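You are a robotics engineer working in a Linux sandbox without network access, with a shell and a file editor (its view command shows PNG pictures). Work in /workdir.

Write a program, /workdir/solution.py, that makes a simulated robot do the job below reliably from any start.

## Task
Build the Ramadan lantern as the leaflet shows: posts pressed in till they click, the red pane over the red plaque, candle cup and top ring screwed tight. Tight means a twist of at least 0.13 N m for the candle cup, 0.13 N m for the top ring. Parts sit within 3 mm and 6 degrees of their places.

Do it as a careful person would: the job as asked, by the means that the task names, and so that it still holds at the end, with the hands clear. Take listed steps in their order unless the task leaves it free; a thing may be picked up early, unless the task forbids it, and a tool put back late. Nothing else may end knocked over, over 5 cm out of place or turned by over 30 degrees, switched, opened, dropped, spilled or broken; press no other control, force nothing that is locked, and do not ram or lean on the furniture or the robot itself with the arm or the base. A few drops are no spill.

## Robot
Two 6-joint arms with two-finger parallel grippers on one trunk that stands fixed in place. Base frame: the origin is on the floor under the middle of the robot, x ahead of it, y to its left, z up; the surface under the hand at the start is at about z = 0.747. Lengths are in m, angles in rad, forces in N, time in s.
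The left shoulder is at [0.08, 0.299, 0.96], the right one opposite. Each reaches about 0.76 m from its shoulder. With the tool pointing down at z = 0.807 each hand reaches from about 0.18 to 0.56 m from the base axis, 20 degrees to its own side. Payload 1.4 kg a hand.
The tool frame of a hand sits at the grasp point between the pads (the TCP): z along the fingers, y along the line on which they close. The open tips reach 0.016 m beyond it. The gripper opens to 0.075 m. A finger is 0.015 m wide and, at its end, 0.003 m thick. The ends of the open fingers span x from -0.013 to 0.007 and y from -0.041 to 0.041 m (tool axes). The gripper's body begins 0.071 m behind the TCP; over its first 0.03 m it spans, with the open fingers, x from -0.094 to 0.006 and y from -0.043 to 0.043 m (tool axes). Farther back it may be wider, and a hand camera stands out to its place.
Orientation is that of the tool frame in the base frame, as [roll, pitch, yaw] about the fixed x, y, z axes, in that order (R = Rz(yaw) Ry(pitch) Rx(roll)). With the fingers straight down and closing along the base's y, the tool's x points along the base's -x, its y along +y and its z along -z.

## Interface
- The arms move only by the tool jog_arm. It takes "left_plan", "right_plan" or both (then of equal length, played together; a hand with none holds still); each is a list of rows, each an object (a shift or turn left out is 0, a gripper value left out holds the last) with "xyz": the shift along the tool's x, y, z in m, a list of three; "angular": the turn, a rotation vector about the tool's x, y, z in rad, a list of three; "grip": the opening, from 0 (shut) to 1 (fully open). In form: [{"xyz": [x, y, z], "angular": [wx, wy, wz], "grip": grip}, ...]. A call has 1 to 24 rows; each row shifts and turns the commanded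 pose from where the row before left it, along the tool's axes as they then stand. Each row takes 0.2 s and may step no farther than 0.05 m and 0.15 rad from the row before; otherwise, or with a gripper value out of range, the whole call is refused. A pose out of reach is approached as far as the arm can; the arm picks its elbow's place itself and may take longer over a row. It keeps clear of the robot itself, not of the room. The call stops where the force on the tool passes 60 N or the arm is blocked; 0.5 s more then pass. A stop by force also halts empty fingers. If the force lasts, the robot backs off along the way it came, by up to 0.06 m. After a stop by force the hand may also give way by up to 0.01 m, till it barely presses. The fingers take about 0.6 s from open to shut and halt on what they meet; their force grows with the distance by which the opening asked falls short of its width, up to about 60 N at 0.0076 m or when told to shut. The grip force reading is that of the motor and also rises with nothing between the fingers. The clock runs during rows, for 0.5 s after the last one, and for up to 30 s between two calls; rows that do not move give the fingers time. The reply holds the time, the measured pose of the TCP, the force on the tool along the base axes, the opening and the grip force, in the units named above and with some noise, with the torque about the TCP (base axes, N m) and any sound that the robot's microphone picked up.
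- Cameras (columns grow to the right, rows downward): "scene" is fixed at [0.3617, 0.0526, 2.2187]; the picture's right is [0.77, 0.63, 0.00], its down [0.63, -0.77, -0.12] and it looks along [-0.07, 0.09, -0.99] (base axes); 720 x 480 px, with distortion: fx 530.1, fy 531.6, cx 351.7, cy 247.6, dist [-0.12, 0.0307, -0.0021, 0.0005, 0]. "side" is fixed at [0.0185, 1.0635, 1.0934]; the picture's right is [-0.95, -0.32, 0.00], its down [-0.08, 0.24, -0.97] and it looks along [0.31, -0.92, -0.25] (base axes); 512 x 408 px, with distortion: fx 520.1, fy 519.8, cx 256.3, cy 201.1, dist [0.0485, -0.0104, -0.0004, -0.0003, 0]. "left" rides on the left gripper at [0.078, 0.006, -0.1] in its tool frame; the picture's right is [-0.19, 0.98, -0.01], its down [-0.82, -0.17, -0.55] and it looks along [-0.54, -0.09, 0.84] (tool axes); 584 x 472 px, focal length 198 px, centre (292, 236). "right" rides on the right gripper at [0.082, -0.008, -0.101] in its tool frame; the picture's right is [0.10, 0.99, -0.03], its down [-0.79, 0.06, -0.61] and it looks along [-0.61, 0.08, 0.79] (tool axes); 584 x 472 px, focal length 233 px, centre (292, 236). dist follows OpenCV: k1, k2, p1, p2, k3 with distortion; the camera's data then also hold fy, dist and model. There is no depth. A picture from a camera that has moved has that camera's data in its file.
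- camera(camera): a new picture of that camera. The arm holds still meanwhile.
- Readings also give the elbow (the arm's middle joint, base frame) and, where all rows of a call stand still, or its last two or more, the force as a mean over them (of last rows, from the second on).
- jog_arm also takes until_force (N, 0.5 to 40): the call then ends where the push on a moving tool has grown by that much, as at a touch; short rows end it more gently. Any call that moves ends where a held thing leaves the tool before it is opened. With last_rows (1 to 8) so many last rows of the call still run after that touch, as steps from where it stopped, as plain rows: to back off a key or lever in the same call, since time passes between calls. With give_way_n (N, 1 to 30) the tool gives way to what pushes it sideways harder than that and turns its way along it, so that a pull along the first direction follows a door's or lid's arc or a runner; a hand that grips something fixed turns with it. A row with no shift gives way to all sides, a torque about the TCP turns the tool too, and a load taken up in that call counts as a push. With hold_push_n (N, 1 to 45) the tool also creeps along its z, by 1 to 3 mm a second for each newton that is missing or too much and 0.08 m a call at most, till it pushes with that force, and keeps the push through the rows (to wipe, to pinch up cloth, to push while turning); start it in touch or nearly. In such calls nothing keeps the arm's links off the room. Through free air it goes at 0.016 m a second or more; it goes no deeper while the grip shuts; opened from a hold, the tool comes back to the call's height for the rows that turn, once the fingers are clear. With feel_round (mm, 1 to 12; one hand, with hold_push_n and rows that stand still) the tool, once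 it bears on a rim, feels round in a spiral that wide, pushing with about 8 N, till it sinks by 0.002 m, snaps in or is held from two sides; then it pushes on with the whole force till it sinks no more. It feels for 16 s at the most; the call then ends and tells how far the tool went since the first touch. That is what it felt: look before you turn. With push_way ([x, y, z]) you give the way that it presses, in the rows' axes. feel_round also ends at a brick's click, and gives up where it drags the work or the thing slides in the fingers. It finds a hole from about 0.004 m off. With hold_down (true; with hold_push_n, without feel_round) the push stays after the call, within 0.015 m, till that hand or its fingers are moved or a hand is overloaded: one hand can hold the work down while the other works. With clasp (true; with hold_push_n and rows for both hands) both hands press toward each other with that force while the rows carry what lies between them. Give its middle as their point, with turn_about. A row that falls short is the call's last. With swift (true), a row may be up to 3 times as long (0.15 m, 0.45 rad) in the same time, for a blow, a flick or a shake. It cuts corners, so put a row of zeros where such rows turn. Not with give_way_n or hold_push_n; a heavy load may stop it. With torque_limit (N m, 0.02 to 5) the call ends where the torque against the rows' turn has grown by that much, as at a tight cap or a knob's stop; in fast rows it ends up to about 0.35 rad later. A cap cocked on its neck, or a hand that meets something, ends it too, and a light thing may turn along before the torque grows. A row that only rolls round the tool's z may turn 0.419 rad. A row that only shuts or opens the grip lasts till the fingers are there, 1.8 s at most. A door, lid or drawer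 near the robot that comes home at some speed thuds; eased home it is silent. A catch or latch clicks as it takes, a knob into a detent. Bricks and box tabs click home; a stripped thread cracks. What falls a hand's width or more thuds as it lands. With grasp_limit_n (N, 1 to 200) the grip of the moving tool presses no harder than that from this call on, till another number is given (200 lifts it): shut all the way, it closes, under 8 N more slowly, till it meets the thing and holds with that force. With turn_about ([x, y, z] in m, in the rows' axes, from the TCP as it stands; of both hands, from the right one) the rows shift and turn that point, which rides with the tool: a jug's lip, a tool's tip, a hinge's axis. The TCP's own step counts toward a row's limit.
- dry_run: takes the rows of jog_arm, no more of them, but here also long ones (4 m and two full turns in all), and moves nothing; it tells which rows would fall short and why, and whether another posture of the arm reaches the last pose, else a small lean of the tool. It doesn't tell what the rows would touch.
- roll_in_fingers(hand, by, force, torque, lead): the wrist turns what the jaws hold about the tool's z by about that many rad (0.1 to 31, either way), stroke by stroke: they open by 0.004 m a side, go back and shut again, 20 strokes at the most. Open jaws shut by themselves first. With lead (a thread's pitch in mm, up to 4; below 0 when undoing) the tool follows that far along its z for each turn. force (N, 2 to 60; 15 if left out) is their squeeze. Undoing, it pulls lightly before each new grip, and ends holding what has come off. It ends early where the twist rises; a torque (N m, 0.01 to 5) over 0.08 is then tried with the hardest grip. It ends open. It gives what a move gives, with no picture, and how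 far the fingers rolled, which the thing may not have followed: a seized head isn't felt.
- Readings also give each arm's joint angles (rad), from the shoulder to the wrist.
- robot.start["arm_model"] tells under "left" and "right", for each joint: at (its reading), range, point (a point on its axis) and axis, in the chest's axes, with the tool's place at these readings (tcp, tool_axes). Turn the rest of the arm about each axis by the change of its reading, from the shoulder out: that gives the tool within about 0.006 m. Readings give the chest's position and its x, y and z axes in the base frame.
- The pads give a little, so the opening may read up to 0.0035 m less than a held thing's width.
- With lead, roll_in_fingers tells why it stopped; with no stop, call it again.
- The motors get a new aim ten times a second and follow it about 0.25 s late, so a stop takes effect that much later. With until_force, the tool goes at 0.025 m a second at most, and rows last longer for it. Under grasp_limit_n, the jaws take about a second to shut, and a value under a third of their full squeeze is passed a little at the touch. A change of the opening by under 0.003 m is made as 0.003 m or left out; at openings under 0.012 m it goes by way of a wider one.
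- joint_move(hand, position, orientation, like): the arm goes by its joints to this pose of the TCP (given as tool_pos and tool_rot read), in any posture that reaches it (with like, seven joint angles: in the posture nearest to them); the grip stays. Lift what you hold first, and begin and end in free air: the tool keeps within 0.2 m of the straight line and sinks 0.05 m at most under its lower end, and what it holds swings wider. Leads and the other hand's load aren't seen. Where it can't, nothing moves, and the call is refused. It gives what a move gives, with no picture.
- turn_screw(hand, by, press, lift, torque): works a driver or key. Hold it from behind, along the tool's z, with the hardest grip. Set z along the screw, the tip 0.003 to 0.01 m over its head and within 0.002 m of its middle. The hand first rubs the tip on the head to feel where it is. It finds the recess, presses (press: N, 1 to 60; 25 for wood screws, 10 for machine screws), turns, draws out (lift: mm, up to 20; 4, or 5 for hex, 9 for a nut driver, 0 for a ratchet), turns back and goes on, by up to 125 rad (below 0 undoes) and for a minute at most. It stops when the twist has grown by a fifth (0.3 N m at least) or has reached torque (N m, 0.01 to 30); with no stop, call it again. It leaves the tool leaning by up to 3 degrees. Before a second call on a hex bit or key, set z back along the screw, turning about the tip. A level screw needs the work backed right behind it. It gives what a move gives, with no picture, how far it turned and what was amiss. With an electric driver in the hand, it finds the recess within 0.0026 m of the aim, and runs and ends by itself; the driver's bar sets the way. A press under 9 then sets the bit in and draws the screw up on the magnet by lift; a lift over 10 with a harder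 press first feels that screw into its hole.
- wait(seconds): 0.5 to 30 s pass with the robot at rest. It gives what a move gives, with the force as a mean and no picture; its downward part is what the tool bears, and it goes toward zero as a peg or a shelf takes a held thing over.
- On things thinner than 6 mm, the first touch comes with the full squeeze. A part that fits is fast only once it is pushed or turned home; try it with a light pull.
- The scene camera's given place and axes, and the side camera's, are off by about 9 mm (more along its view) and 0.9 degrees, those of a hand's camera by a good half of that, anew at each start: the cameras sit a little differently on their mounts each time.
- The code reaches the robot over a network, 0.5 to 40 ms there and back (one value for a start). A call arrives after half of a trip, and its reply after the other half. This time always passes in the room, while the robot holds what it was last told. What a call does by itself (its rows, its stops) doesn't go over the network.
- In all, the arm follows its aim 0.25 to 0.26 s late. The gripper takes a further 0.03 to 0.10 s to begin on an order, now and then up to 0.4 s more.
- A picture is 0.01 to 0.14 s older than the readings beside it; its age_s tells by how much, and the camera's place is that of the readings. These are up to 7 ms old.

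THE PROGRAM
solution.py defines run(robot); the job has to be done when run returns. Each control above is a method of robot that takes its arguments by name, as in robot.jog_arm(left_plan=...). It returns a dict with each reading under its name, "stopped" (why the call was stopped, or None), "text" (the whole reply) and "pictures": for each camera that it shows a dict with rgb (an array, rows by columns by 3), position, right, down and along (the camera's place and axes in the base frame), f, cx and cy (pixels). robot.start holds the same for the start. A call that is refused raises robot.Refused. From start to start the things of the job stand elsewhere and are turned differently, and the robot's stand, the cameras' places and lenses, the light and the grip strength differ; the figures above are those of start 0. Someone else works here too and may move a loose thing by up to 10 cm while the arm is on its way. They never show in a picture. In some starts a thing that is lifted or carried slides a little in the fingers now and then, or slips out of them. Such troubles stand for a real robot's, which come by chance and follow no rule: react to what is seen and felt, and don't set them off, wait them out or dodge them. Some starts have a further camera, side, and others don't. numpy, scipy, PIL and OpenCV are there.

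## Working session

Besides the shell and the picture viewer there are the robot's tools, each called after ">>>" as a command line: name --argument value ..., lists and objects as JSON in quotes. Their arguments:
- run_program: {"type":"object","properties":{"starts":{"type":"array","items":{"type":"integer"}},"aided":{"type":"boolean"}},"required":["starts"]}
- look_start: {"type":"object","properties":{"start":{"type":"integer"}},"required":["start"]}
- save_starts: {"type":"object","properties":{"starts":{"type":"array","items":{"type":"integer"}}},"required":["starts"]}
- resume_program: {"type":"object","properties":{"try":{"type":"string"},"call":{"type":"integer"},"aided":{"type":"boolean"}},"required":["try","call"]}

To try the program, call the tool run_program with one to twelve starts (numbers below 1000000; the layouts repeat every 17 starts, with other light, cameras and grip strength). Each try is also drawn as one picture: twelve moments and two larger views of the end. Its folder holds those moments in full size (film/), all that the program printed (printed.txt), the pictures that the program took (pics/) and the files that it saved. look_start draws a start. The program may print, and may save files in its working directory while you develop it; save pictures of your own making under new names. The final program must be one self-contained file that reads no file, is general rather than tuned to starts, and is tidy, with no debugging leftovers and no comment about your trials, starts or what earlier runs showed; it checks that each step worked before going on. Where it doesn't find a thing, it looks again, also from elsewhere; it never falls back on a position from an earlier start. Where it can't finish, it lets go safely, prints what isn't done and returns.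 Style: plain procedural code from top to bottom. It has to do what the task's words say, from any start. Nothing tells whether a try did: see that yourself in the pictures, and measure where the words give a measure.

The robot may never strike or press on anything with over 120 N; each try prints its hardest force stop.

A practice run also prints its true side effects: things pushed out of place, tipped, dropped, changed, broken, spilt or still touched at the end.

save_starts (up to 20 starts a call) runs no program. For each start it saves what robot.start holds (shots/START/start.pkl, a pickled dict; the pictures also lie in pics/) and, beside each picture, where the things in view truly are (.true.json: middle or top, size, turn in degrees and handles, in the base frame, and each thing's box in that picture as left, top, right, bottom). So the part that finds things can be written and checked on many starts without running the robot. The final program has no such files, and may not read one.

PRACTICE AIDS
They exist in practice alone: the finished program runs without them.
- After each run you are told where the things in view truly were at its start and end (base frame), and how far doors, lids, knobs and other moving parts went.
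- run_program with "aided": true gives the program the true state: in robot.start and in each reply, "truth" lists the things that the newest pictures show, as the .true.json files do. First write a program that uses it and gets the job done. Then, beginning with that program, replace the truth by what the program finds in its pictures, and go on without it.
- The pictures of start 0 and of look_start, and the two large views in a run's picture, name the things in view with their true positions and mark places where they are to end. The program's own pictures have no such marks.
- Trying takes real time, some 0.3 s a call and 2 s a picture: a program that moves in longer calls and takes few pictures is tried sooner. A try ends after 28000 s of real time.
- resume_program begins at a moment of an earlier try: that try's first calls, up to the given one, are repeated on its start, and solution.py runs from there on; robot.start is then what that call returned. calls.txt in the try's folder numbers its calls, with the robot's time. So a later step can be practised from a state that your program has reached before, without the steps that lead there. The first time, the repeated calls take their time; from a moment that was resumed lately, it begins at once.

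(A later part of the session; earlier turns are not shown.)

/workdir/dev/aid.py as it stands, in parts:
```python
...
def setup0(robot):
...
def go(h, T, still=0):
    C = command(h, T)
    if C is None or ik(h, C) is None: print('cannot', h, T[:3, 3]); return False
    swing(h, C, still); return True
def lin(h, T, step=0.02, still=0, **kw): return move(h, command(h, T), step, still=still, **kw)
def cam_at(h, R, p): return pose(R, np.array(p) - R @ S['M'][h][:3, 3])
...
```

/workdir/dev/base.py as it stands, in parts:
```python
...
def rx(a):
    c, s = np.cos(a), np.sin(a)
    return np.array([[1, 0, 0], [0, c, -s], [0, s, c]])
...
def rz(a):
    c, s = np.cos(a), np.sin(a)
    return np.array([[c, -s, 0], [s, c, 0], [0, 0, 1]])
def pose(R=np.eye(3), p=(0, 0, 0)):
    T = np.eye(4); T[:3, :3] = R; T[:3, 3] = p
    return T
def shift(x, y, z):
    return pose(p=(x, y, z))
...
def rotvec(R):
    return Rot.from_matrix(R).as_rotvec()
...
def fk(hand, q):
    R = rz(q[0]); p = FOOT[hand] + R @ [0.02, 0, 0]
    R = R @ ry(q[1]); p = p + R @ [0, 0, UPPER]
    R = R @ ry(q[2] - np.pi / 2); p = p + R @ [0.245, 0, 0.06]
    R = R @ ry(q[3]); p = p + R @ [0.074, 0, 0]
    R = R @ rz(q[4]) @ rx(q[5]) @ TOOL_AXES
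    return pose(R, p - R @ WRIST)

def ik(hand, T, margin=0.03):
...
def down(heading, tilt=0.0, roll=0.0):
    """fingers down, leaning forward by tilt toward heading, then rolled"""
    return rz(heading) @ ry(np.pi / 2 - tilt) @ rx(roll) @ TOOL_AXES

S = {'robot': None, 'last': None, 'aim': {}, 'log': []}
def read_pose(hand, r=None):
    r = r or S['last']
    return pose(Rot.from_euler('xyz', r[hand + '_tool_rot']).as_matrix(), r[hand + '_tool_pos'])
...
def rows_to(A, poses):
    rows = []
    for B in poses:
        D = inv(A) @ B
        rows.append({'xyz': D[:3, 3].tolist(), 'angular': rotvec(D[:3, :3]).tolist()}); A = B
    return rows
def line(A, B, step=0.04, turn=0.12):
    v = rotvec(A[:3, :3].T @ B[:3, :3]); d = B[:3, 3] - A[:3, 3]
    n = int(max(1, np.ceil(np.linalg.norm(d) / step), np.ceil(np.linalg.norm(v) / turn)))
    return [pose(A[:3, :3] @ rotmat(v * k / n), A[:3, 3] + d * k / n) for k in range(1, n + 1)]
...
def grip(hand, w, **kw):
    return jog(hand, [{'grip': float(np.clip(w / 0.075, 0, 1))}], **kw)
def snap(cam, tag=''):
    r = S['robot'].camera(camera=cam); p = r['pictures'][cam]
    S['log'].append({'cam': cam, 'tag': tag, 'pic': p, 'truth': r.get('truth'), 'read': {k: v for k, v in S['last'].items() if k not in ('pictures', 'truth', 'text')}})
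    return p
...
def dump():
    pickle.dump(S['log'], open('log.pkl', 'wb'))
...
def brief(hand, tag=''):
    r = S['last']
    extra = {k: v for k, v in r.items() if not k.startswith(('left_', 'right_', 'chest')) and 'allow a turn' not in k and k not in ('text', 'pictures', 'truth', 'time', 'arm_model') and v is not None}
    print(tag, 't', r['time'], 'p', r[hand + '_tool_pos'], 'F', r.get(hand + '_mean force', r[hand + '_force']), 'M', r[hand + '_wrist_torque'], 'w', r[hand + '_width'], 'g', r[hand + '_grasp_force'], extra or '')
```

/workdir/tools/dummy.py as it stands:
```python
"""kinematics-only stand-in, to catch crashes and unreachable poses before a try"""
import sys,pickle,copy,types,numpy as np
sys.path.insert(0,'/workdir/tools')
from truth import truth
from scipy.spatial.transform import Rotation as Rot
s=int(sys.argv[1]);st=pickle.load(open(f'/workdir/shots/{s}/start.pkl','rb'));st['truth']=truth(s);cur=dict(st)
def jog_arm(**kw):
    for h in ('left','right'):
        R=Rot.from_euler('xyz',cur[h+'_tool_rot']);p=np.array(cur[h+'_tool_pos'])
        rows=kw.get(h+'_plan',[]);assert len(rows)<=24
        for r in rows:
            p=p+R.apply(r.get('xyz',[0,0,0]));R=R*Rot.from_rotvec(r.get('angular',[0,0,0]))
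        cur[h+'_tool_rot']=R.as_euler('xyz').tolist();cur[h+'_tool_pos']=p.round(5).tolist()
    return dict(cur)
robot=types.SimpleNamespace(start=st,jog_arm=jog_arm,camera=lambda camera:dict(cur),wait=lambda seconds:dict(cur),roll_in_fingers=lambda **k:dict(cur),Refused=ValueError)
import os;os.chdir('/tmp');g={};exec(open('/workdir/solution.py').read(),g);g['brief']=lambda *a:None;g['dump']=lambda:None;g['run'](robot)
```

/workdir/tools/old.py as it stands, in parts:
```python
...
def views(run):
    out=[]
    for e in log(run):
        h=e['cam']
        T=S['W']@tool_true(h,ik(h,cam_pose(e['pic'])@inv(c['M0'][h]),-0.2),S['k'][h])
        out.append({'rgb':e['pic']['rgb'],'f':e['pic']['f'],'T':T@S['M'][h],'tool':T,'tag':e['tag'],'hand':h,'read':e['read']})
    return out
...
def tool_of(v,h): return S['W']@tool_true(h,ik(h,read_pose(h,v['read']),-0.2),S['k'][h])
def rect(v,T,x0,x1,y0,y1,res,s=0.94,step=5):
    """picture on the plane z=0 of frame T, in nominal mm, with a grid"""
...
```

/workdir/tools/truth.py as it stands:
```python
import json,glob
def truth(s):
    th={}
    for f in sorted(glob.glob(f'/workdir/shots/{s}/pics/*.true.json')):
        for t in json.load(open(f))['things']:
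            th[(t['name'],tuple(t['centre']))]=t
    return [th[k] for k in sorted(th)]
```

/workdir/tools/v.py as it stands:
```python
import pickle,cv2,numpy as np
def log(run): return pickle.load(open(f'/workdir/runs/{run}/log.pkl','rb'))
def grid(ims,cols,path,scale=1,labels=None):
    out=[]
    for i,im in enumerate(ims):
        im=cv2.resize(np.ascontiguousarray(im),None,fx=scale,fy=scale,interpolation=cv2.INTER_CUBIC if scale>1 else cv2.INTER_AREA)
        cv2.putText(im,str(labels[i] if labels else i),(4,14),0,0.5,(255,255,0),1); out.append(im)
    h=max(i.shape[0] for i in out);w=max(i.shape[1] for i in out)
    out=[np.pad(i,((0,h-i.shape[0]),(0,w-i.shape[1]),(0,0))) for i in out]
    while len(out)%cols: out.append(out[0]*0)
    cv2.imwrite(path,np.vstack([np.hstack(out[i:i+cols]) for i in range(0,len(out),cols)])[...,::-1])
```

View /workdir/view/a.png

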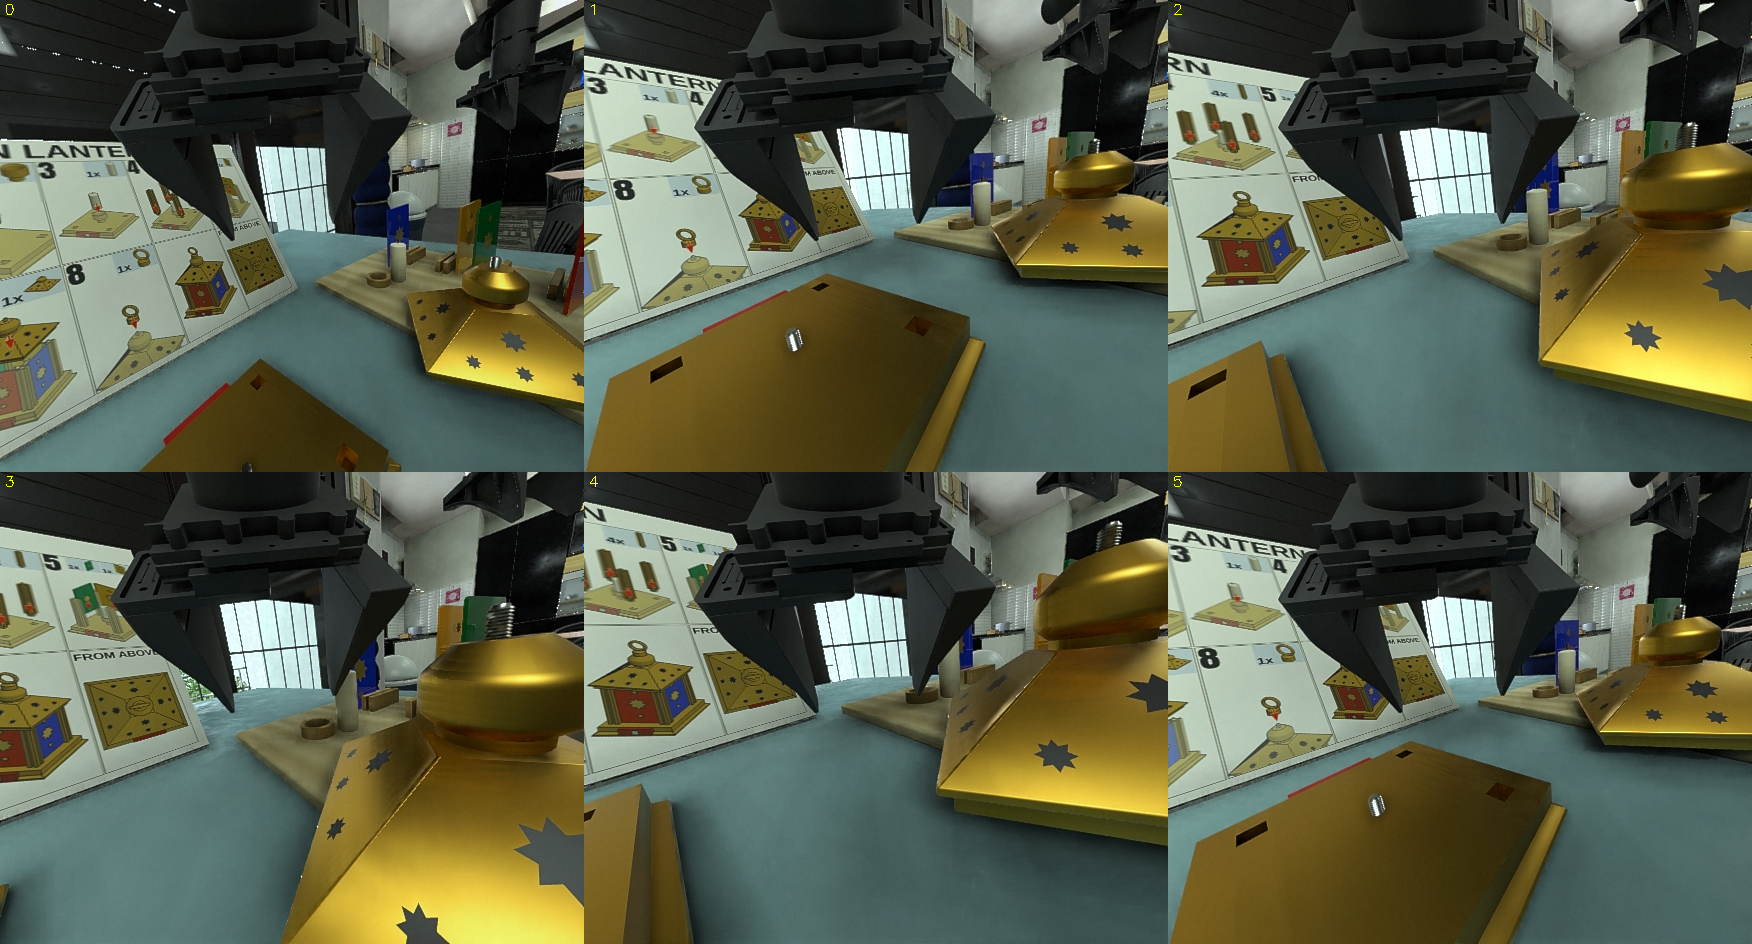

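View /workdir/view/b.png

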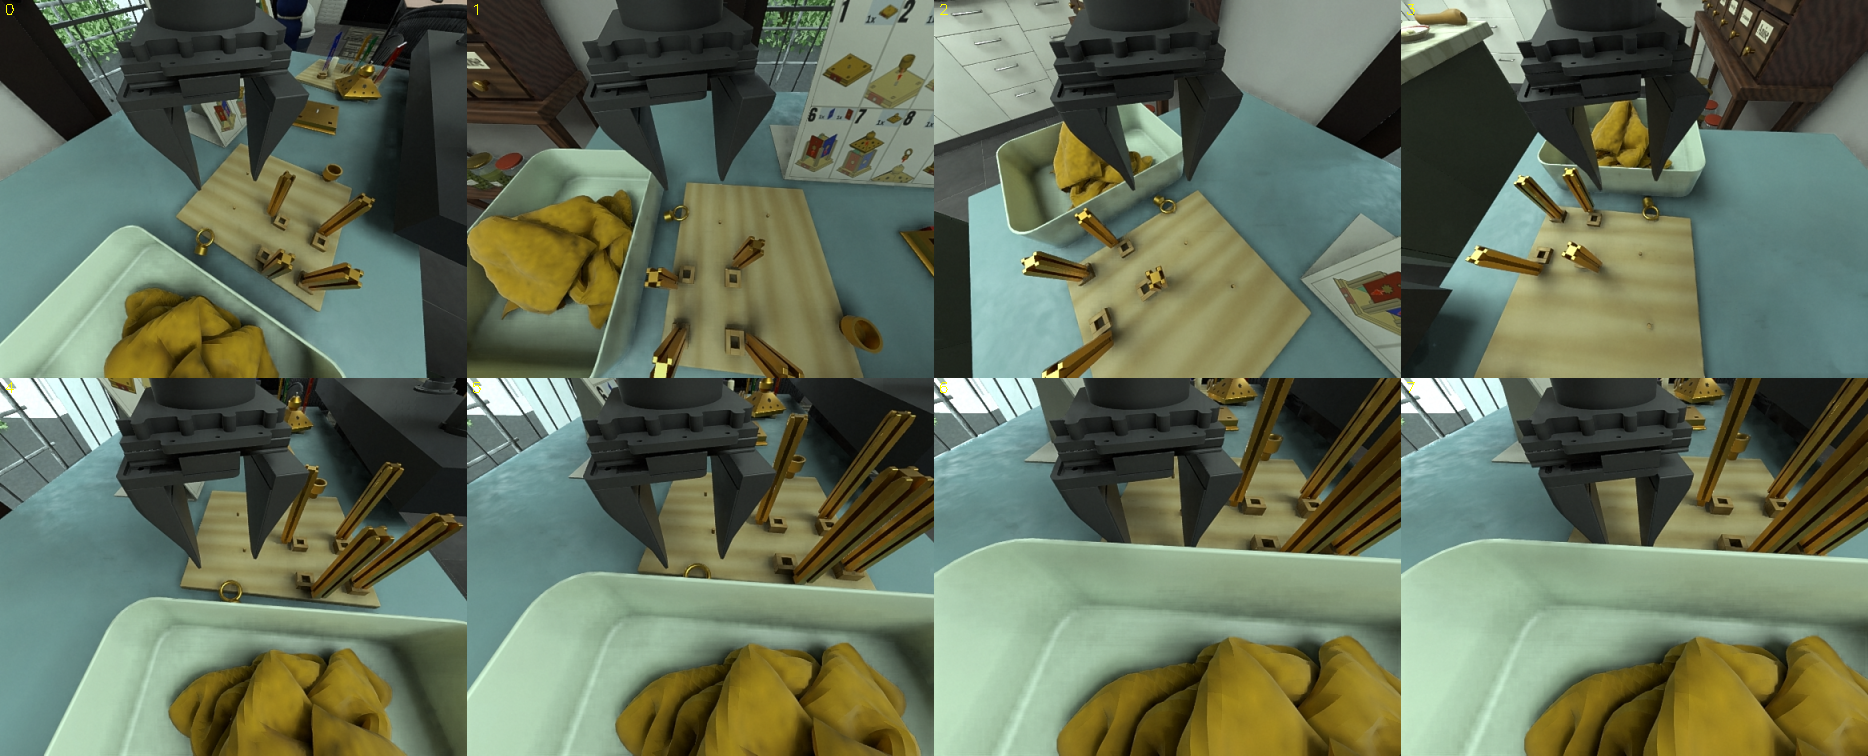

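View /workdir/view/c.png

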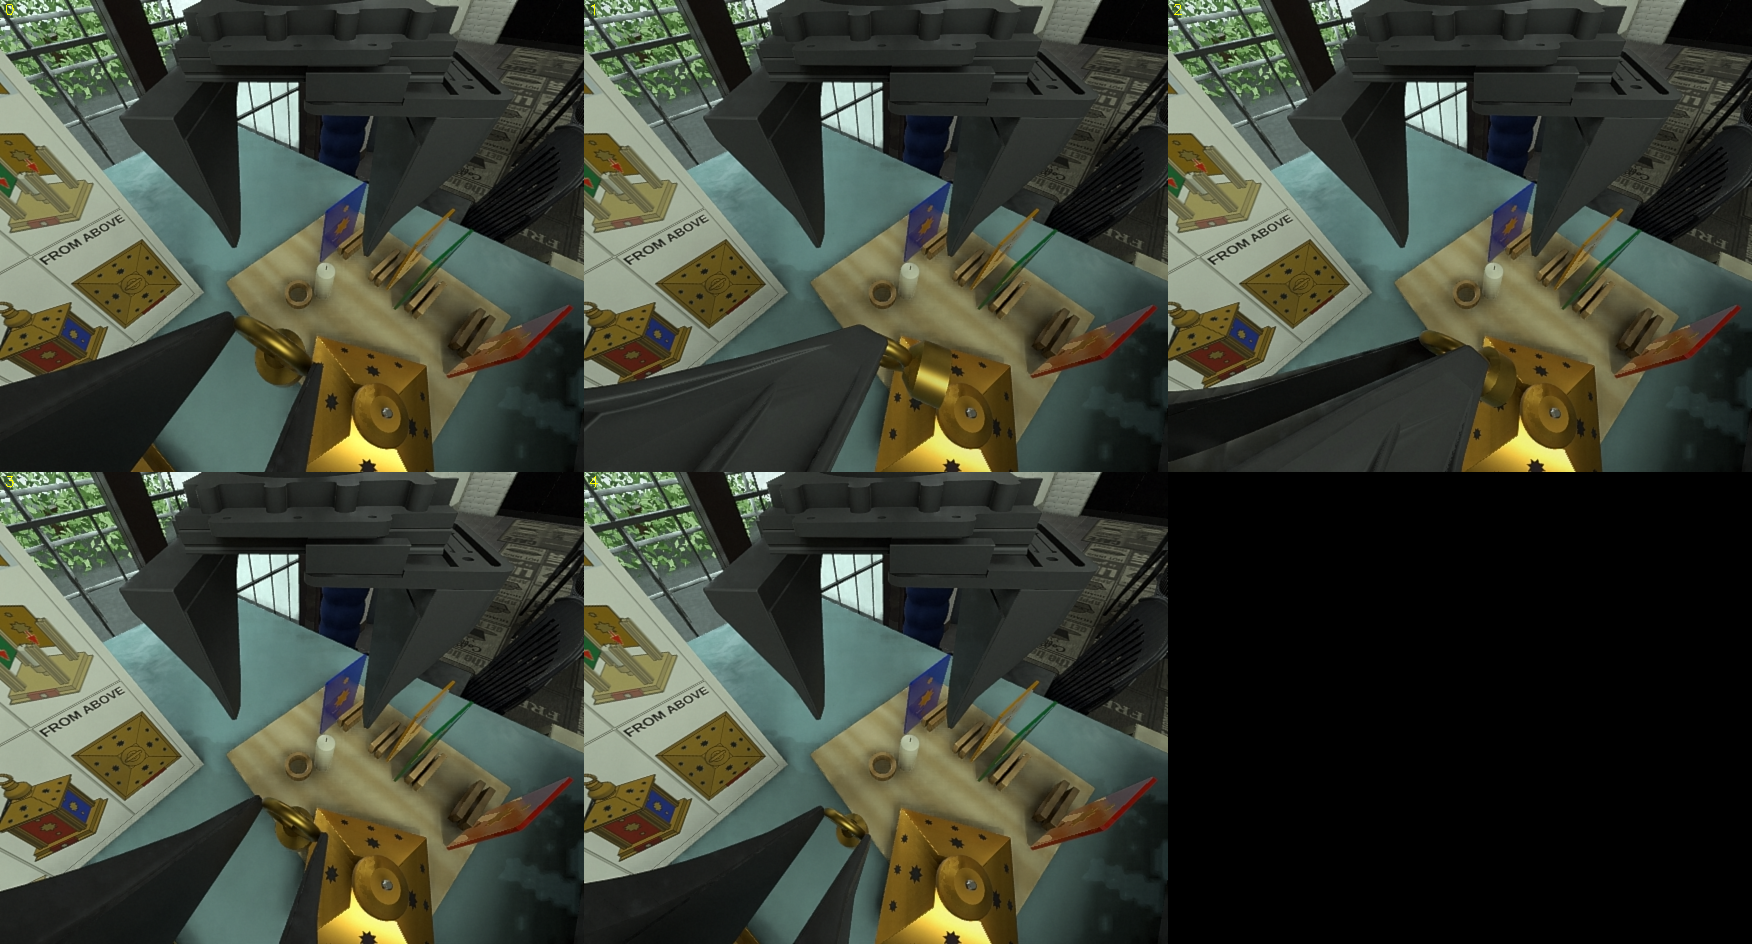

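View /workdir/start0/pics/000_scene.png

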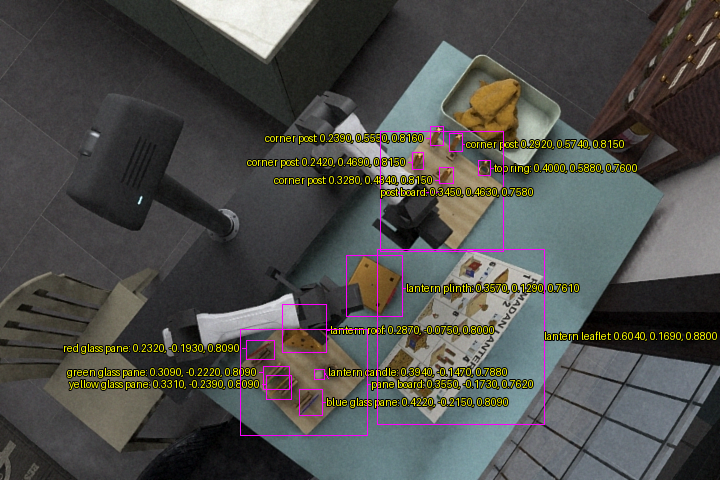

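```bash
cd /workdir; cat dev/x1.py; cat > dev/x7.py <<'E'
def run(robot):
    th = setup0(robot)
    go('left', pose(down(0), [0.3, 0.3, 0.98]))
    go('right', pose(down(0.3), [0.3, -0.25, 0.98]))
    go('right', cam_at('right', down(1.2, 0.5), [0.33, -0.17, 1.08]), 2)
    h = 'left'
    for w in (0.075, 0.0):
        grip(h, w)
        for hd, tilt, roll, p in [(0, 0, 0, [0.33, 0.14, 0.93]), (0, 0, 0, [0.33, 0.14, 0.88]), (1.3, 0, 0, [0.33, 0.14, 0.9]), (-1.57, 0, 0, [0.33, 0.14, 0.9]), (-0.8, 0, 0, [0.33, 0.14, 0.9]), (0, 0.8, 0, [0.42, 0.12, 0.95]), (-1.2, 1.5, 0, [0.36, 0.04, 0.98])]:
            if go(h, pose(down(hd, tilt, roll), p), 3): snap('right', 'hand'); snap('side', 'side'); brief(h)
    rec = []
    def note(tag):
        rec.append((tag, S['aim'][h].copy(), {k: v for k, v in S['last'].items() if k not in ('pictures', 'truth')}))
    for hd, tilt in [(-0.2, 0), (-0.2, 0.4), (-0.9, 0.4)]:
        G = pose(down(hd, tilt), [0.41, 0.27, 0.747 + 0.018])
        go(h, shift(0, 0, 0.15) @ G); lin(h, shift(0, 0, 0.01) @ G, still=3); note('free')
        for dz in (0.004, 0, -0.003, -0.006, -0.009, -0.012):
            lin(h, shift(0, 0, dz) @ G, 0.002, still=3); note('press'); brief(h)
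        lin(h, shift(0, 0, 0.15) @ G, still=3); note('free')
    for i in range(12):
        lin(h, shift(*(np.array([0, 0, 0.15]) + np.random.RandomState(i).normal(0, 0.0007, 3))) @ G, still=2); note('small')
    go(h, pose(down(0), [0.3, 0.3, 0.98]))
    for tgt in ([0.1, 0.1, 0.9], [0.33, -0.2, 0.98]):
        r = robot.dry_run(left_plan=rows_to(S['aim'][h], line(S['aim'][h], pose(down(-0.8), tgt), 0.025)[:24])); print({k: v for k, v in r.items() if k != 'pictures'})
    pickle.dump(rec, open('rec.pkl', 'wb'))
    dump()
E
cat dev/base.py dev/cal.py dev/aid.py dev/x7.py > solution.py; python3 tools/dummy.py 0 2>&1 | tail -5; ls runs/011_start0; tail -30 runs/011_start0/printed.txt | cut -c1-250
```

```text
def run(robot):
    begin(robot); th = things()
    mount = {h: inv(read_pose(h)) @ cam_pose(robot.start['pictures'][h]) for h in FOOT}
    swing('right', pose(down(-0.8), [0.25, -0.48, 1.0]))
    h = 'left'
    for w in (0.075, 0.05, 0.02, 0.0, 0.075):
        grip(h, w); snap(h, 'fingers')
    rng = np.random.default_rng(1)
    pl = np.array(th['plinth'][0]['centre'])
    n = 0
    while n < 45:
        p = np.array([rng.uniform(0.25, 0.44), rng.uniform(-0.1, 0.55), rng.uniform(0.94, 1.05)])
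        T = pose(down(heading(h, p), rng.uniform(0, 0.6)) @ rx(rng.uniform(-0.3, 0.3)) @ rz(rng.uniform(-1.7, 1.7)), p)
        if ik(h, T, 0.1) is None: continue
        swing(h, T, still=2); snap(h, 'survey'); n += 1
    snap('scene')
    dump()
  File "/workdir/tools/dummy.py", line 16, in <module>
    import os;os.chdir('/tmp');g={};exec(open('/workdir/solution.py').read(),g);g['brief']=lambda *a:None;g['dump']=lambda:None;g['run'](robot)
                                                                                                                                ~~~~~~~~^^^^^^^
  File "<string>", line 270, in run
AttributeError: 'types.SimpleNamespace' object has no attribute 'dry_run'
calls.txt
film
film.png
log.pkl
pics
printed.txt
solution.py
s0 0.0 -0.6 [-1.91, 0.68, 1.54] 0.08    TRUE [('cup', [0.358, 0.126, 0.784], -10.0, 0), ('plinth', [0.358, 0.126, 0.761], 95.0, 0)]
s0 -1.0 -0.3 [1.04, -0.72, 4.21] 0.06    TRUE [('cup', [0.358, 0.126, 0.783], -68.0, 0), ('plinth', [0.358, 0.126, 0.761], 95.0, 0)]
s0 -2.0 0.3 [3.35, -3.07, 5.62] -0.04    TRUE [('cup', [0.358, 0.126, 0.783], -126.0, 0), ('plinth', [0.358, 0.126, 0.761], 95.0, 0)]
s1 0.0 -0.4 [-2.77, 0.9, 1.46] 0.05    TRUE [('cup', [0.357, 0.126, 0.783], 177.0, 0), ('plinth', [0.358, 0.126, 0.761], 95.0, 0)]
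s1 -1.0 -0.2 [-2.28, 0.47, 1.86] 0.03    TRUE [('cup', [0.357, 0.126, 0.783], 120.0, 0), ('plinth', [0.358, 0.126, 0.761], 94.0, 0)]
s1 -2.0 0.0 [1.23, -3.61, 3.42] 0.05    TRUE [('cup', [0.357, 0.126, 0.783], 62.0, 0), ('plinth', [0.358, 0.126, 0.761], 94.0, 0)]
s2 0.0 -0.2 [-1.68, 0.21, 2.82] 0.02    TRUE [('cup', [0.357, 0.125, 0.783], 6.0, 0), ('plinth', [0.358, 0.125, 0.761], 94.0, 0)]
s2 -1.0 -0.2 [-1.18, -2.17, 4.0] 0.05    TRUE [('cup', [0.356, 0.126, 0.783], -52.0, 0), ('plinth', [0.357, 0.126, 0.761], 93.0, 0)]
s2 -2.0 -0.2 [2.19, -0.43, 3.45] 0.01    TRUE [('cup', [0.36, 0.13, 0.782], -108.0, 0), ('plinth', [0.36, 0.13, 0.761], 89.0, 0)]
s3 0.0 0.4 [-3.5, 1.8, 2.03] 0.04    TRUE [('cup', [0.36, 0.131, 0.782], -165.0, 0), ('plinth', [0.361, 0.131, 0.761], 88.0, 0)]
s3 -1.0 -1.7 [4.93, -1.62, 5.65] 0.37    TRUE [('cup', [0.362, 0.126, 0.782], 148.0, 0), ('plinth', [0.362, 0.126, 0.761], 72.0, 0)]
s3 -2.0 -0.8 [0.3, -0.6, 3.34] 0.19    TRUE [('cup', [0.357, 0.129, 0.782], 107.0, 0), ('plinth', [0.358, 0.128, 0.761], 31.0, 0)]
s4 0.0 -0.1 [-3.65, 1.9, 1.16] 0.12    TRUE [('cup', [0.358, 0.13, 0.782], 60.0, 0), ('plinth', [0.358, 0.13, 0.761], -16.0, 0)]
s4 -1.0 -1.0 [2.27, -0.71, 2.06] 0.3    TRUE [('cup', [0.358, 0.13, 0.782], 20.0, 0), ('plinth', [0.357, 0.13, 0.761], -55.0, 0)]
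s4 -2.0 -0.1 [3.07, -2.03, 1.79] 0.21    TRUE [('cup', [0.359, 0.13, 0.782], -22.0, 0), ('plinth', [0.358, 0.13, 0.761], -98.0, 0)]
lifted t 308.3 p [0.3618, 0.1216, 0.8257] F [0.53, -0.3, -6.21] M [-0.04, -0.04, 0.01] w 0.0287 g 60.3 
   TRUE [('cup', [0.362, 0.127, 0.808], -23.0, 1), ('plinth', [0.361, 0.127, 0.786], -99.0, 1)]
lifted t 310.9 p [0.3474, 0.0469, 0.8275] F [-1.37, 0.8, -4.05] M [-0.02, -0.04, 0.0] w 0.0287 g 60.2 
   TRUE [('cup', [0.348, 0.056, 0.782], -63.0, 0), ('plinth', [0.348, 0.057, 0.761], -139.0, 0)]
```

>>> run_program --starts '[0]' --aided true

```text
start 0: the program ran to its end; ended at 121 s after 89 calls; force stops 0; side effects: none; picture: runs/013_start0/film.png
truly, at the start (base frame, m): lantern plinth middle [0.357, 0.129, 0.761], turned 100.0 degrees; lantern candle middle [0.394, -0.147, 0.788], turned -9.0 degrees; red glass pane middle [0.232, -0.193, 0.809], turned -107.0 degrees; blue glass pane middle [0.422, -0.215, 0.809], turned 86.0 degrees; yellow glass pane middle [0.331, -0.239, 0.809], turned 83.0 degrees; green glass pane middle [0.309, -0.222, 0.809], turned -100.0 degrees; lantern roof middle [0.287, -0.075, 0.8], turned 28.0 degrees; candle cup middle [0.265, 0.347, 0.773], turned -63.0 degrees; corner post middle [0.239, 0.555, 0.816], turned -89.0 degrees; corner post middle [0.242, 0.469, 0.815], turned -99.0 degrees; corner post middle [0.292, 0.574, 0.815], turned 98.0 degrees; corner post middle [0.328, 0.484, 0.815], turned 78.0 degrees; top ring middle [0.4, 0.588, 0.76], turned 19.0 degrees; post board middle [0.345, 0.463, 0.758], turned -89.0 degrees; pane board middle [0.355, -0.173, 0.762], turned -97.0 degrees; lantern leaflet middle [0.604, 0.169, 0.88], turned -89.0 degrees
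truly, at the end (base frame, m): lantern plinth middle [0.357, 0.129, 0.761], turned 100.0 degrees; lantern candle middle [0.394, -0.147, 0.788], turned -9.0 degrees; red glass pane middle [0.232, -0.193, 0.809], turned -107.0 degrees; blue glass pane middle [0.422, -0.215, 0.809], turned 86.0 degrees; yellow glass pane middle [0.331, -0.239, 0.809], turned 83.0 degrees; green glass pane middle [0.309, -0.222, 0.809], turned -100.0 degrees; lantern roof middle [0.287, -0.075, 0.8], turned 28.0 degrees; candle cup middle [0.265, 0.347, 0.773], turned -63.0 degrees; corner post middle [0.239, 0.555, 0.816], turned -89.0 degrees; corner post middle [0.242, 0.469, 0.815], turned -99.0 degrees; corner post middle [0.292, 0.574, 0.815], turned 98.0 degrees; corner post middle [0.328, 0.484, 0.815], turned 78.0 degrees; top ring middle [0.4, 0.588, 0.76], turned 19.0 degrees; post board middle [0.345, 0.463, 0.758], turned -89.0 degrees; pane board middle [0.355, -0.173, 0.762], turned -97.0 degrees; lantern leaflet middle [0.604, 0.169, 0.88], turned -89.0 degrees
rt': 'row 10, 11, 12, 13, 14, 15, 16, 17, 18, 19, 20 (row 10: the arm would meet the other arm; short by 0.02 m and 0.035 rad; no clear posture reaches the last pose from here)', 'truth': [{'name': 'lantern plinth', 'centre': [0.357, 0.129, 0.761], 'size': [0.124, 0.126, 0.028], 'yaw': 100.0, 'tilt': 0, 'foot_top_z': [0.747, 0.775]}, {'name': 'lantern candle', 'centre': [0.394, -0.147, 0.788], 'size': [0.021, 0.021, 0.058], 'yaw': -9.0, 'tilt': 0, 'foot_top_z': [0.758, 0.817]}, {'name': 'red glass pane', 'centre': [0.232, -0.193, 0.809], 'size': [0.07, 0.003, 0.102], 'yaw': -107.0, 'tilt': 0, 'foot_top_z': [0.758, 0.86]}, {'name': 'blue glass pane', 'centre': [0.422, -0.215, 0.809], 'size': [0.07, 0.003, 0.102], 'yaw':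 86.0, 'tilt': 0, 'foot_top_z': [0.758, 0.86]}, {'name': 'yellow glass pane', 'centre': [0.331, -0.239, 0.809], 'size': [0.07, 0.003, 0.102], 'yaw': 83.0, 'tilt': 0, 'foot_top_z': [0.758, 0.86]}, {'name': 'green glass pane', 'centre': [0.309, -0.222, 0.809], 'size': [0.07, 0.003, 0.102], 'yaw': -100.0, 'tilt': 0, 'foot_top_z': [0.758, 0.86]}, {'name': 'lantern roof', 'centre': [0.287, -0.075, 0.8], 'size': [0.113, 0.113, 0.083], 'yaw': 28.0, 'tilt': 0, 'foot_top_z': [0.758, 0.841]}, {'name': 'candle cup', 'centre': [0.265, 0.347, 0.773], 'size': [0.03, 0.03, 0.03], 'yaw': -63.0, 'tilt': 0, 'foot_top_z': [0.758, 0.788]}, {'name': 'corner post', 'centre': [0.239, 0.555, 0.816], 'size': [0.015, 0.015, 0.114], 'yaw': -89.0, 'tilt': 0, 'foot_top_z': [0.759, 0.873]}, {'name': 'corner post', 'centre': [0.242, 0.469, 0.815], 'size': [0.015, 0.015, 0.114], 'yaw': -99.0, 'tilt': 0, 'foot_top_z': [0.758, 0.872]}, {'name': 'corner post', 'centre': [0.292, 0.574, 0.815], 'size': [0.015, 0.015, 0.114], 'yaw': 98.0, 'tilt': 0, 'foot_top_z': [0.758, 0.872]}, {'name': 'corner post', 'centre': [0.328, 0.484, 0.815], 'size': [0.015, 0.015, 0.114], 'yaw': 78.0, 'tilt': 0, 'foot_top_z': [0.758, 0.872]}, {'name': 'top ring', 'centre': [0.4, 0.588, 0.76], 'size': [0.034, 0.021, 0.044], 'yaw': 19.0, 'tilt': 82, 'foot_top_z': [0.746, 0.774]}, {'name': 'post board', 'centre': [0.345, 0.463, 0.758], 'size': [0.236, 0.264, 0.023], 'yaw': -89.0, 'tilt': 0, 'foot_top_z': [0.747, 0.77]}, {'name': 'pane board', 'centre': [0.355, -0.173, 0.762], 'size': [0.236, 0.264, 0.03], 'yaw': -97.0, 'tilt': 0, 'foot_top_z': [0.747, 0.777]}, {'name': 'lantern leaflet', 'centre': [0.604, 0.169, 0.88], 'size': [0.42, 0.193, 0.265], 'yaw': -89.0, 'tilt': 0, 'foot_top_z': [0.747, 1.012]}]}
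```

```bash
cd /workdir; cut -c1-260 runs/013_start0/printed.txt | tail -24; cat > /tmp/a.py <<'E'
exec(open('/workdir/tools/old.py').read())
rec=pickle.load(open('runs/013_start0/rec.pkl','rb'))
def jac(h,q):
    T=fk(h,q);J=[]
    for e in np.eye(6):
        U=fk(h,q+1e-6*e);J.append(np.r_[U[:3,3]-T[:3,3],rotvec(U[:3,:3]@T[:3,:3].T)]/1e-6)
    return np.array(J).T
for tag,A,r in rec:
    h='left';q=ik(h,read_pose(h,r),-.2);qa=ik(h,A,-.2)
    F=np.r_[r.get('left_mean force',r['left_force']),r['left_wrist_torque']]
    print(tag,'dq mrad',(q-qa)*1000,'tau',jac(h,q).T@F,'dp',(read_pose(h,r)[:3,3]-A[:3,3])*1000)
print(rec[3][2]['text'])
L=[e for e in log('013_start0') if e['tag']=='hand']
grid([e['pic']['rgb'][::-1,::-1] for e in L[:6]],3,'view/a.png')
E
python3 /tmp/a.py
```

```text
 t 43.5 p [0.3268, 0.1317, 0.8985] F [-1.02, 0.95, -0.12] M [-0.02, -0.03, 0.0] w 0.0 g 45.4 
 t 46.0 p [0.3271, 0.1325, 0.8989] F [-2.15, 0.89, -0.45] M [0.0, -0.03, 0.02] w 0.0 g 46.2 
 t 49.0 p [0.418, 0.114, 0.9569] F [-0.22, 0.44, -0.2] M [0.0, -0.01, 0.0] w 0.0 g 45.7 
 t 52.7 p [0.3495, 0.0406, 0.9917] F [1.1, -1.02, 0.56] M [0.01, 0.02, 0.02] w 0.0 g 45.9 
 t 60.8 p [0.4096, 0.2671, 0.7687] F [0.14, 0.48, 1.47] M [0.0, 0.03, -0.03] w 0.0 g 46.0 
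 t 62.4 p [0.4096, 0.2673, 0.764] F [-0.22, 0.03, 1.61] M [0.03, 0.01, 0.0] w 0.0 g 46.3 
 t 63.9 p [0.4095, 0.2674, 0.7623] F [-0.21, 0.07, 4.43] M [-0.04, 0.05, 0.0] w 0.0 g 46.3 
 t 65.5 p [0.4093, 0.2674, 0.7615] F [-0.24, -0.23, 9.72] M [0.03, 0.1, 0.03] w 0.0 g 45.7 
 t 67.0 p [0.4092, 0.2675, 0.7606] F [-1.32, -0.22, 16.03] M [0.05, 0.0, -0.04] w 0.0 g 45.7 
 t 68.5 p [0.409, 0.2669, 0.7601] F [-0.79, 0.14, 20.42] M [0.02, -0.01, -0.01] w 0.0 g 45.6 
 t 77.3 p [0.4105, 0.268, 0.7733] F [-0.84, -0.19, 1.39] M [0.0, 0.04, 0.02] w 0.0 g 46.1 
 t 78.8 p [0.4104, 0.2679, 0.7692] F [-1.34, -0.21, 1.62] M [0.0, -0.01, 0.01] w 0.0 g 45.7 
 t 80.3 p [0.4102, 0.2684, 0.7679] F [-2.51, 0.11, 10.48] M [0.02, 0.17, -0.02] w 0.0 g 45.8 
 t 81.9 p [0.4096, 0.2687, 0.767] F [-6.05, 0.01, 20.23] M [0.11, 0.14, 0.08] w 0.0 g 46.1 
 t 83.4 p [0.4095, 0.2686, 0.766] F [-7.78, 0.65, 29.49] M [0.1, 0.24, 0.04] w 0.0 g 46.0 
 t 85.0 p [0.4078, 0.2684, 0.7628] F [-8.65, 1.06, 31.66] M [0.05, 0.22, -0.03] w 0.0 g 46.0 
 t 94.1 p [0.4102, 0.2679, 0.7727] F [-0.67, 0.26, 1.03] M [0.0, -0.01, -0.02] w 0.0 g 46.0 
 t 95.7 p [0.4104, 0.2672, 0.7687] F [-0.05, 0.12, 1.69] M [0.0, 0.06, 0.0] w 0.0 g 45.6 
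 t 97.2 p [0.41, 0.2681, 0.7672] F [-4.03, 0.53, 10.24] M [0.01, 0.04, -0.01] w 0.0 g 45.9 
 t 98.8 p [0.4096, 0.2678, 0.7665] F [-4.82, 1.04, 18.4] M [0.09, 0.11, -0.02] w 0.0 g 45.3 
 t 100.3 p [0.4095, 0.2673, 0.7658] F [-4.82, 2.26, 25.82] M [0.12, 0.21, -0.05] w 0.0 g 46.3 
 t 101.8 p [0.4083, 0.2674, 0.7634] F [-5.56, 2.7, 30.77] M [0.16, 0.29, -0.09] w 0.0 g 45.8 
{'stopped': None, 'text': 'every row is in reach', 'every row is in reach': '', 'truth': [{'name': 'lantern plinth', 'centre': [0.357, 0.129, 0.761], 'size': [0.124, 0.126, 0.028], 'yaw': 100.0, 'tilt': 0, 'foot_top_z': [0.747, 0.775]}, {'name': 'lantern candl
{'stopped': None, 'text': 'left hand would fall short: row 10, 11, 12, 13, 14, 15, 16, 17, 18, 19, 20 (row 10: the arm would meet the other arm; short by 0.02 m and 0.035 rad; no clear posture reaches the last pose from here)', 'left hand would fall short': 'r
free dq mrad [-1.69 -6.89  7.9  -2.57  1.12 -0.72] tau [ 0.12 -0.35 -0.22  0.04  0.07  0.02] dp [-1.25 -0.32  0.86]
press dq mrad [-2.43 -6.87  7.   -1.74  1.16 -1.46] tau [ 0.14 -0.47 -0.25  0.05  0.08  0.05] dp [-1.11 -0.62  1.06]
press dq mrad [-1.91 -5.21  7.56 -3.99  1.13 -0.94] tau [ 0.   -0.48 -0.16  0.12  0.03 -0.  ] dp [-1.09 -0.42  0.36]
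press dq mrad [-1.78 -7.02  4.66  2.69  1.35 -0.79] tau [ 0.02 -1.38 -0.59  0.24 -0.03 -0.01] dp [-1.17 -0.32  1.66]
press dq mrad [ -1.82 -12.88   4.35   8.84   1.35  -0.84] tau [-0.06 -3.07 -1.39  0.47 -0.01 -0.05] dp [-1.35 -0.33  3.86]
press dq mrad [ -1.78 -15.18  -1.44  20.88   1.8   -0.78] tau [-0.16 -5.04 -2.06  0.85  0.01  0.01] dp [-1.43 -0.23  5.95]
press dq mrad [ -3.56 -20.18  -4.59  30.97   2.06  -1.55] tau [ 0.01 -6.6  -2.97  0.88  0.06 -0.01] dp [-1.61 -0.83  8.45]
free dq mrad [-1.95 -4.32  8.38 -5.02  3.11 -0.98] tau [ 0.01  0.44  0.46  0.1  -0.01 -0.  ] dp [-0.98 -0.12 -0.54]
free dq mrad [-1.88 -2.89 -1.35  3.81  4.59  0.39] tau [ 0.01 -0.49 -0.33 -0.07 -0.01 -0.01] dp [0.21 0.1  1.  ]
press dq mrad [-2.28 -3.4  -1.08  6.93  5.15  0.21] tau [-0.07 -0.27  0.08  0.15 -0.05 -0.04] dp [-0.53  0.1   0.9 ]
press dq mrad [-2.54 -3.7   0.46  4.63  5.13 -0.09] tau [-0.11 -0.3   0.2   0.2  -0.06 -0.03] dp [-0.59 -0.    0.8 ]
press dq mrad [-1.02 -9.9   0.22 11.13  4.48  1.29] tau [-0.06 -2.82 -1.07  0.09 -0.08 -0.01] dp [-0.75  0.5   2.5 ]
press dq mrad [  0.64 -17.99   0.19  20.5    2.34   1.96] tau [-0.11 -5.38 -1.71  0.28 -0.08 -0.11] dp [-1.32  0.8   4.6 ]
press dq mrad [  0.15 -24.18  -2.8   31.6    2.8    1.65] tau [ 0.02 -8.   -2.85  0.22 -0.08 -0.08] dp [-1.39  0.69  6.6 ]
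press dq mrad [ -1.43 -24.43  -4.73  42.64   4.2    1.66] tau [ 0.07 -8.48 -2.82  0.34 -0.11 -0.02] dp [-3.06  0.49  6.39]
free dq mrad [-1.62 -1.41  5.34 -0.67  1.89  2.57] tau [-0.03  0.5   0.21 -0.14 -0.    0.02] dp [-1.41 -0.04 -1.14]
free dq mrad [-0.46 -5.9   5.44 -4.61  2.96 -3.11] tau [ 0.07 -0.58 -0.49 -0.17  0.    0.  ] dp [-0.21  0.26  0.9 ]
press dq mrad [-0.68 -6.87  7.31 -3.7   2.75 -3.57] tau [ 0.05 -0.22  0.05  0.1   0.01  0.01] dp [-1.05  0.15  0.8 ]
press dq mrad [-2.9  -7.16  8.52 -7.02  3.41 -4.56] tau [ 0.04 -0.49 -0.28 -0.01 -0.02 -0.02] dp [-0.81 -0.55  0.8 ]
press dq mrad [ -1.14 -12.45   8.05   0.04   4.97  -4.28] tau [ 0.05 -2.57 -0.41  0.52 -0.17 -0.11] dp [-1.18  0.35  2.3 ]
press dq mrad [ -1.45 -19.76   6.52  10.32   3.73  -4.09] tau [ 0.19 -5.03 -1.71  0.4  -0.2  -0.11] dp [-1.55  0.05  4.6 ]
press dq mrad [ -0.64 -25.66   2.72  22.42  -1.04  -3.53] tau [ 0.58 -7.37 -3.15  0.18 -0.16 -0.07] dp [-1.62 -0.46  6.9 ]
press dq mrad [ -0.08 -27.2   -0.14  34.    -1.71  -4.19] tau [ 0.67 -8.72 -3.69  0.26 -0.18 -0.07] dp [-2.79 -0.36  7.5 ]
free dq mrad [ 0.59 -5.48  8.59 -2.74  2.08 -2.54] tau [ 0.07  0.46  0.31 -0.05  0.05  0.04] dp [-1.76  0.53 -0.6 ]
small dq mrad [-0.92 -7.64  8.   -3.1   2.03 -4.08] tau [-0.04  0.42  1.13  0.74 -0.03 -0.15] dp [-1.51 -0.06  0.31]
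small dq mrad [ 0.99 -8.69  6.03 -0.27 -0.55 -0.66] tau [ 0.03 -0.36 -0.19  0.06  0.   -0.01] dp [-1.39  0.28  1.17]
small dq mrad [ 1.61 -7.12  6.71  1.88  1.1  -1.26] tau [ 0.19 -0.35 -0.97 -0.64  0.05  0.08] dp [-2.16  0.77  0.3 ]
small dq mrad [-0.34 -8.82  8.43 -1.85  1.54 -2.5 ] tau [-0.07  0.36  0.82  0.49 -0.03 -0.06] dp [-1.82  0.12  0.53]
small dq mrad [ 0.79 -5.86  6.07 -1.59  2.19 -3.87] tau [-0.09 -0.18 -0.64 -0.42 -0.1   0.03] dp [-1.3   0.57  0.2 ]
small dq mrad [ 0.73 -5.96 10.73 -5.11 -0.03 -0.9 ] tau [0.09 0.64 0.47 0.   0.07 0.03] dp [-1.78  0.27 -0.9 ]
small dq mrad [ 0.6  -4.58  3.23  1.74  1.99 -2.55] tau [ 0.09 -0.23 -0.56 -0.34  0.03  0.04] dp [-1.25  0.51  0.45]
small dq mrad [-0.16 -8.72  9.61 -0.11  1.74 -1.28] tau [ 0.08  0.01  0.44  0.45 -0.01 -0.1 ] dp [-2.54  0.27  0.07]
small dq mrad [ 0.11 -5.87  4.11  3.59  0.77 -2.54] tau [ 0.02 -0.23 -0.55 -0.33 -0.    0.06] dp [-1.93  0.14  0.57]
small dq mrad [ 1.39 -6.42  9.78 -0.47  1.27 -0.97] tau [ 0.12 -0.27 -0.76 -0.48  0.01  0.06] dp [-2.56  0.74 -0.72]
small dq mrad [ 0.85 -7.45  6.85  0.01  0.11 -1.8 ] tau [-0.07  0.36  1.01  0.66 -0.01 -0.09] dp [-1.8   0.31  0.49]
small dq mrad [ 2.97 -7.73 10.18 -2.38 -0.43  0.35] tau [-0.14  0.4   0.95  0.59 -0.05 -0.09] dp [-2.08  1.04 -0.26]
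time: 63.9
left_tool_pos: [0.4095, 0.2674, 0.7623]
left_tool_rot: [-3.124, 0.049, 2.932]
left_force: [0.1, -0.3, 3.4]
left_mean force: [-0.21, 0.07, 4.43]
left_wrist_torque: [-0.04, 0.05, 0.0]
left_width: 0.0
left_grasp_force: 46.3
left_joint angles: [0.096, 0.689, 0.0, 1.806, 0.599, 1.548, -0.113]
left_elbow: [0.247, 0.282, 1.164]
right_tool_pos: [0.3675, -0.0627, 1.0307]
right_tool_rot: [3.047, 0.505, -1.955]
right_force: [-2.4, -0.4, -0.9]
right_mean force: [-2.51, -1.46, -1.6]
right_wrist_torque: [0.02, 0.04, 0.04]
right_width: 0.075
right_grasp_force: 0.1
right_joint angles: [0.562, 0.262, 0.0, 1.346, 1.168, 1.204, -0.581]
right_elbow: [0.1349, -0.2528, 1.215]
left joints allow a turn about the tool's z of: [1.92, -2.269]
chest position: [-0.0, 0.0001, 0.9601]
chest axes: [[1.0, 0.0, 0.0], [0.0, 1.0, 0.0], [0.0, 0.0, 1.0]]
```

View /workdir/view/a.png

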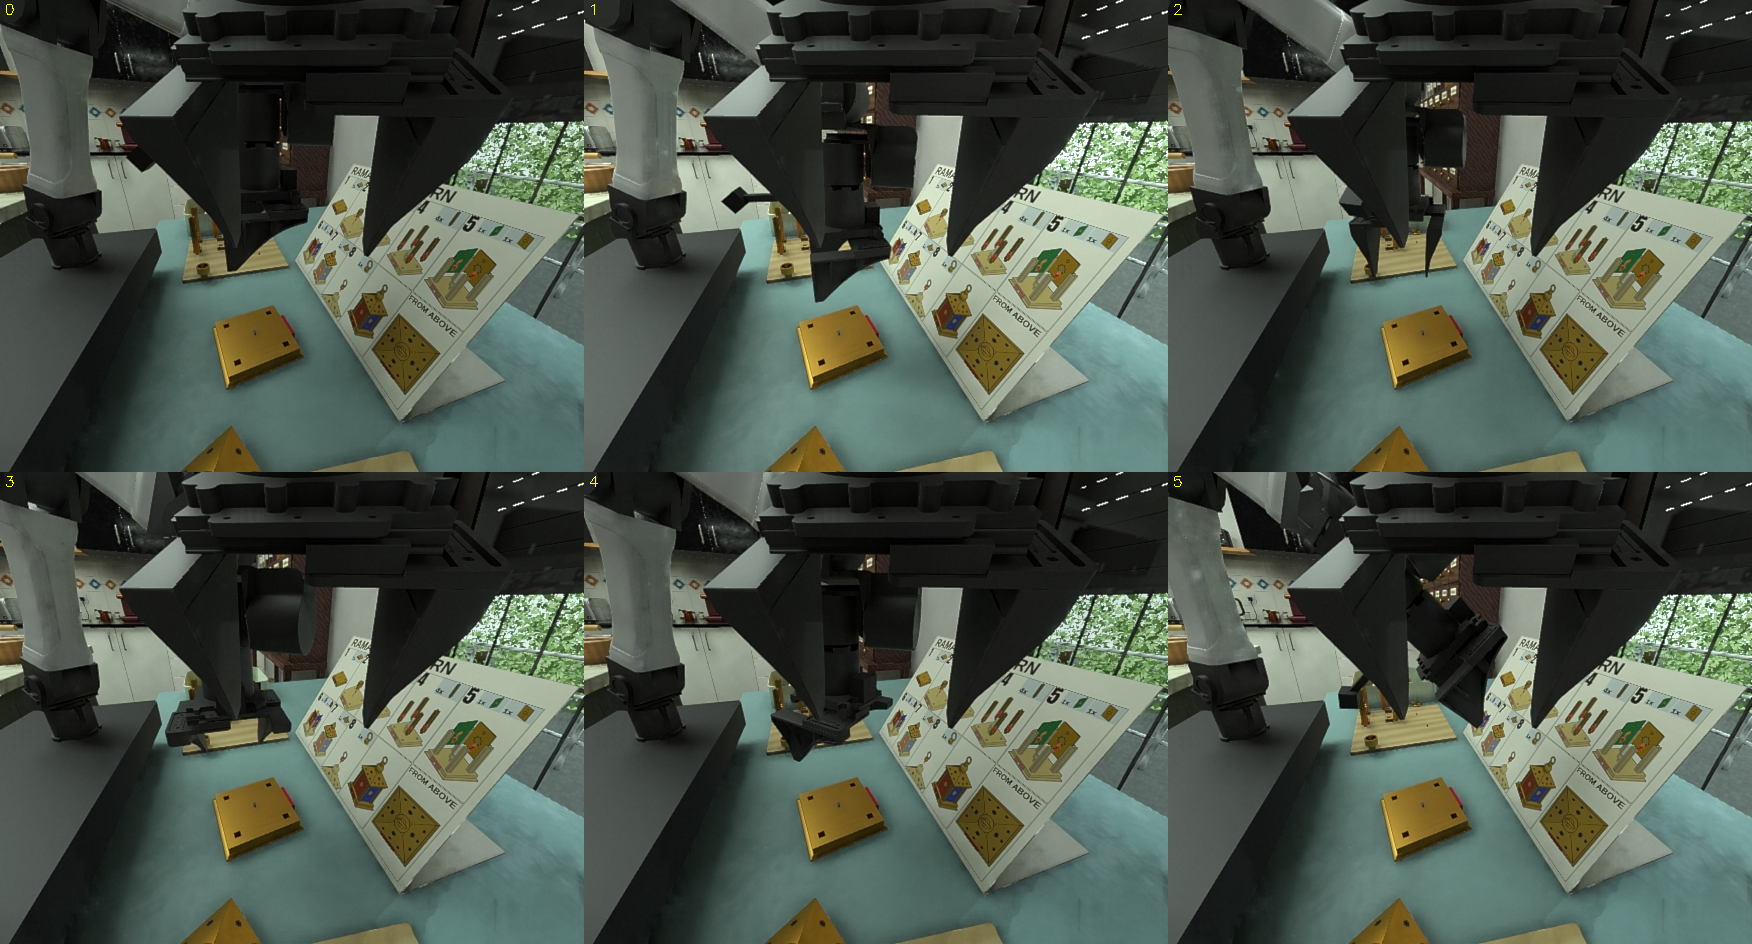

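```bash
cd /workdir; cat > /tmp/a.py <<'E'
exec(open('/workdir/tools/old.py').read())
E_=log('013_start0')
import v as vv
ol=log
def log(r): return [e for e in ol(r) if e['tag']=='hand']
L=views('013_start0')
ims=[]
def g(im): return (255*(im/255.)**0.65).astype(np.uint8)
for i in (1,8,5):
    T=tool_of(L[i],'left'); ims.append(g(rect(L[i],T@pose(rx(-np.pi/2)),-130,120,-210,30,2.4,1,10)))
for i in (2,9):
    T=tool_of(L[i],'left'); ims.append(g(rect(L[i],T@pose(rz(np.pi/2)@rx(-np.pi/2)),-125,125,-210,30,2.4,1,10)))
ims.append(g(L[13]['rgb'][::-1,::-1]))
grid(ims,3,'view/a.png')
grid([g(e['pic']['rgb'][20:220,130:370]) for e in E_ if e['tag']=='side'][:12],4,'view/b.png',2)
E
python3 /tmp/a.py
```

```text
(no output)
```

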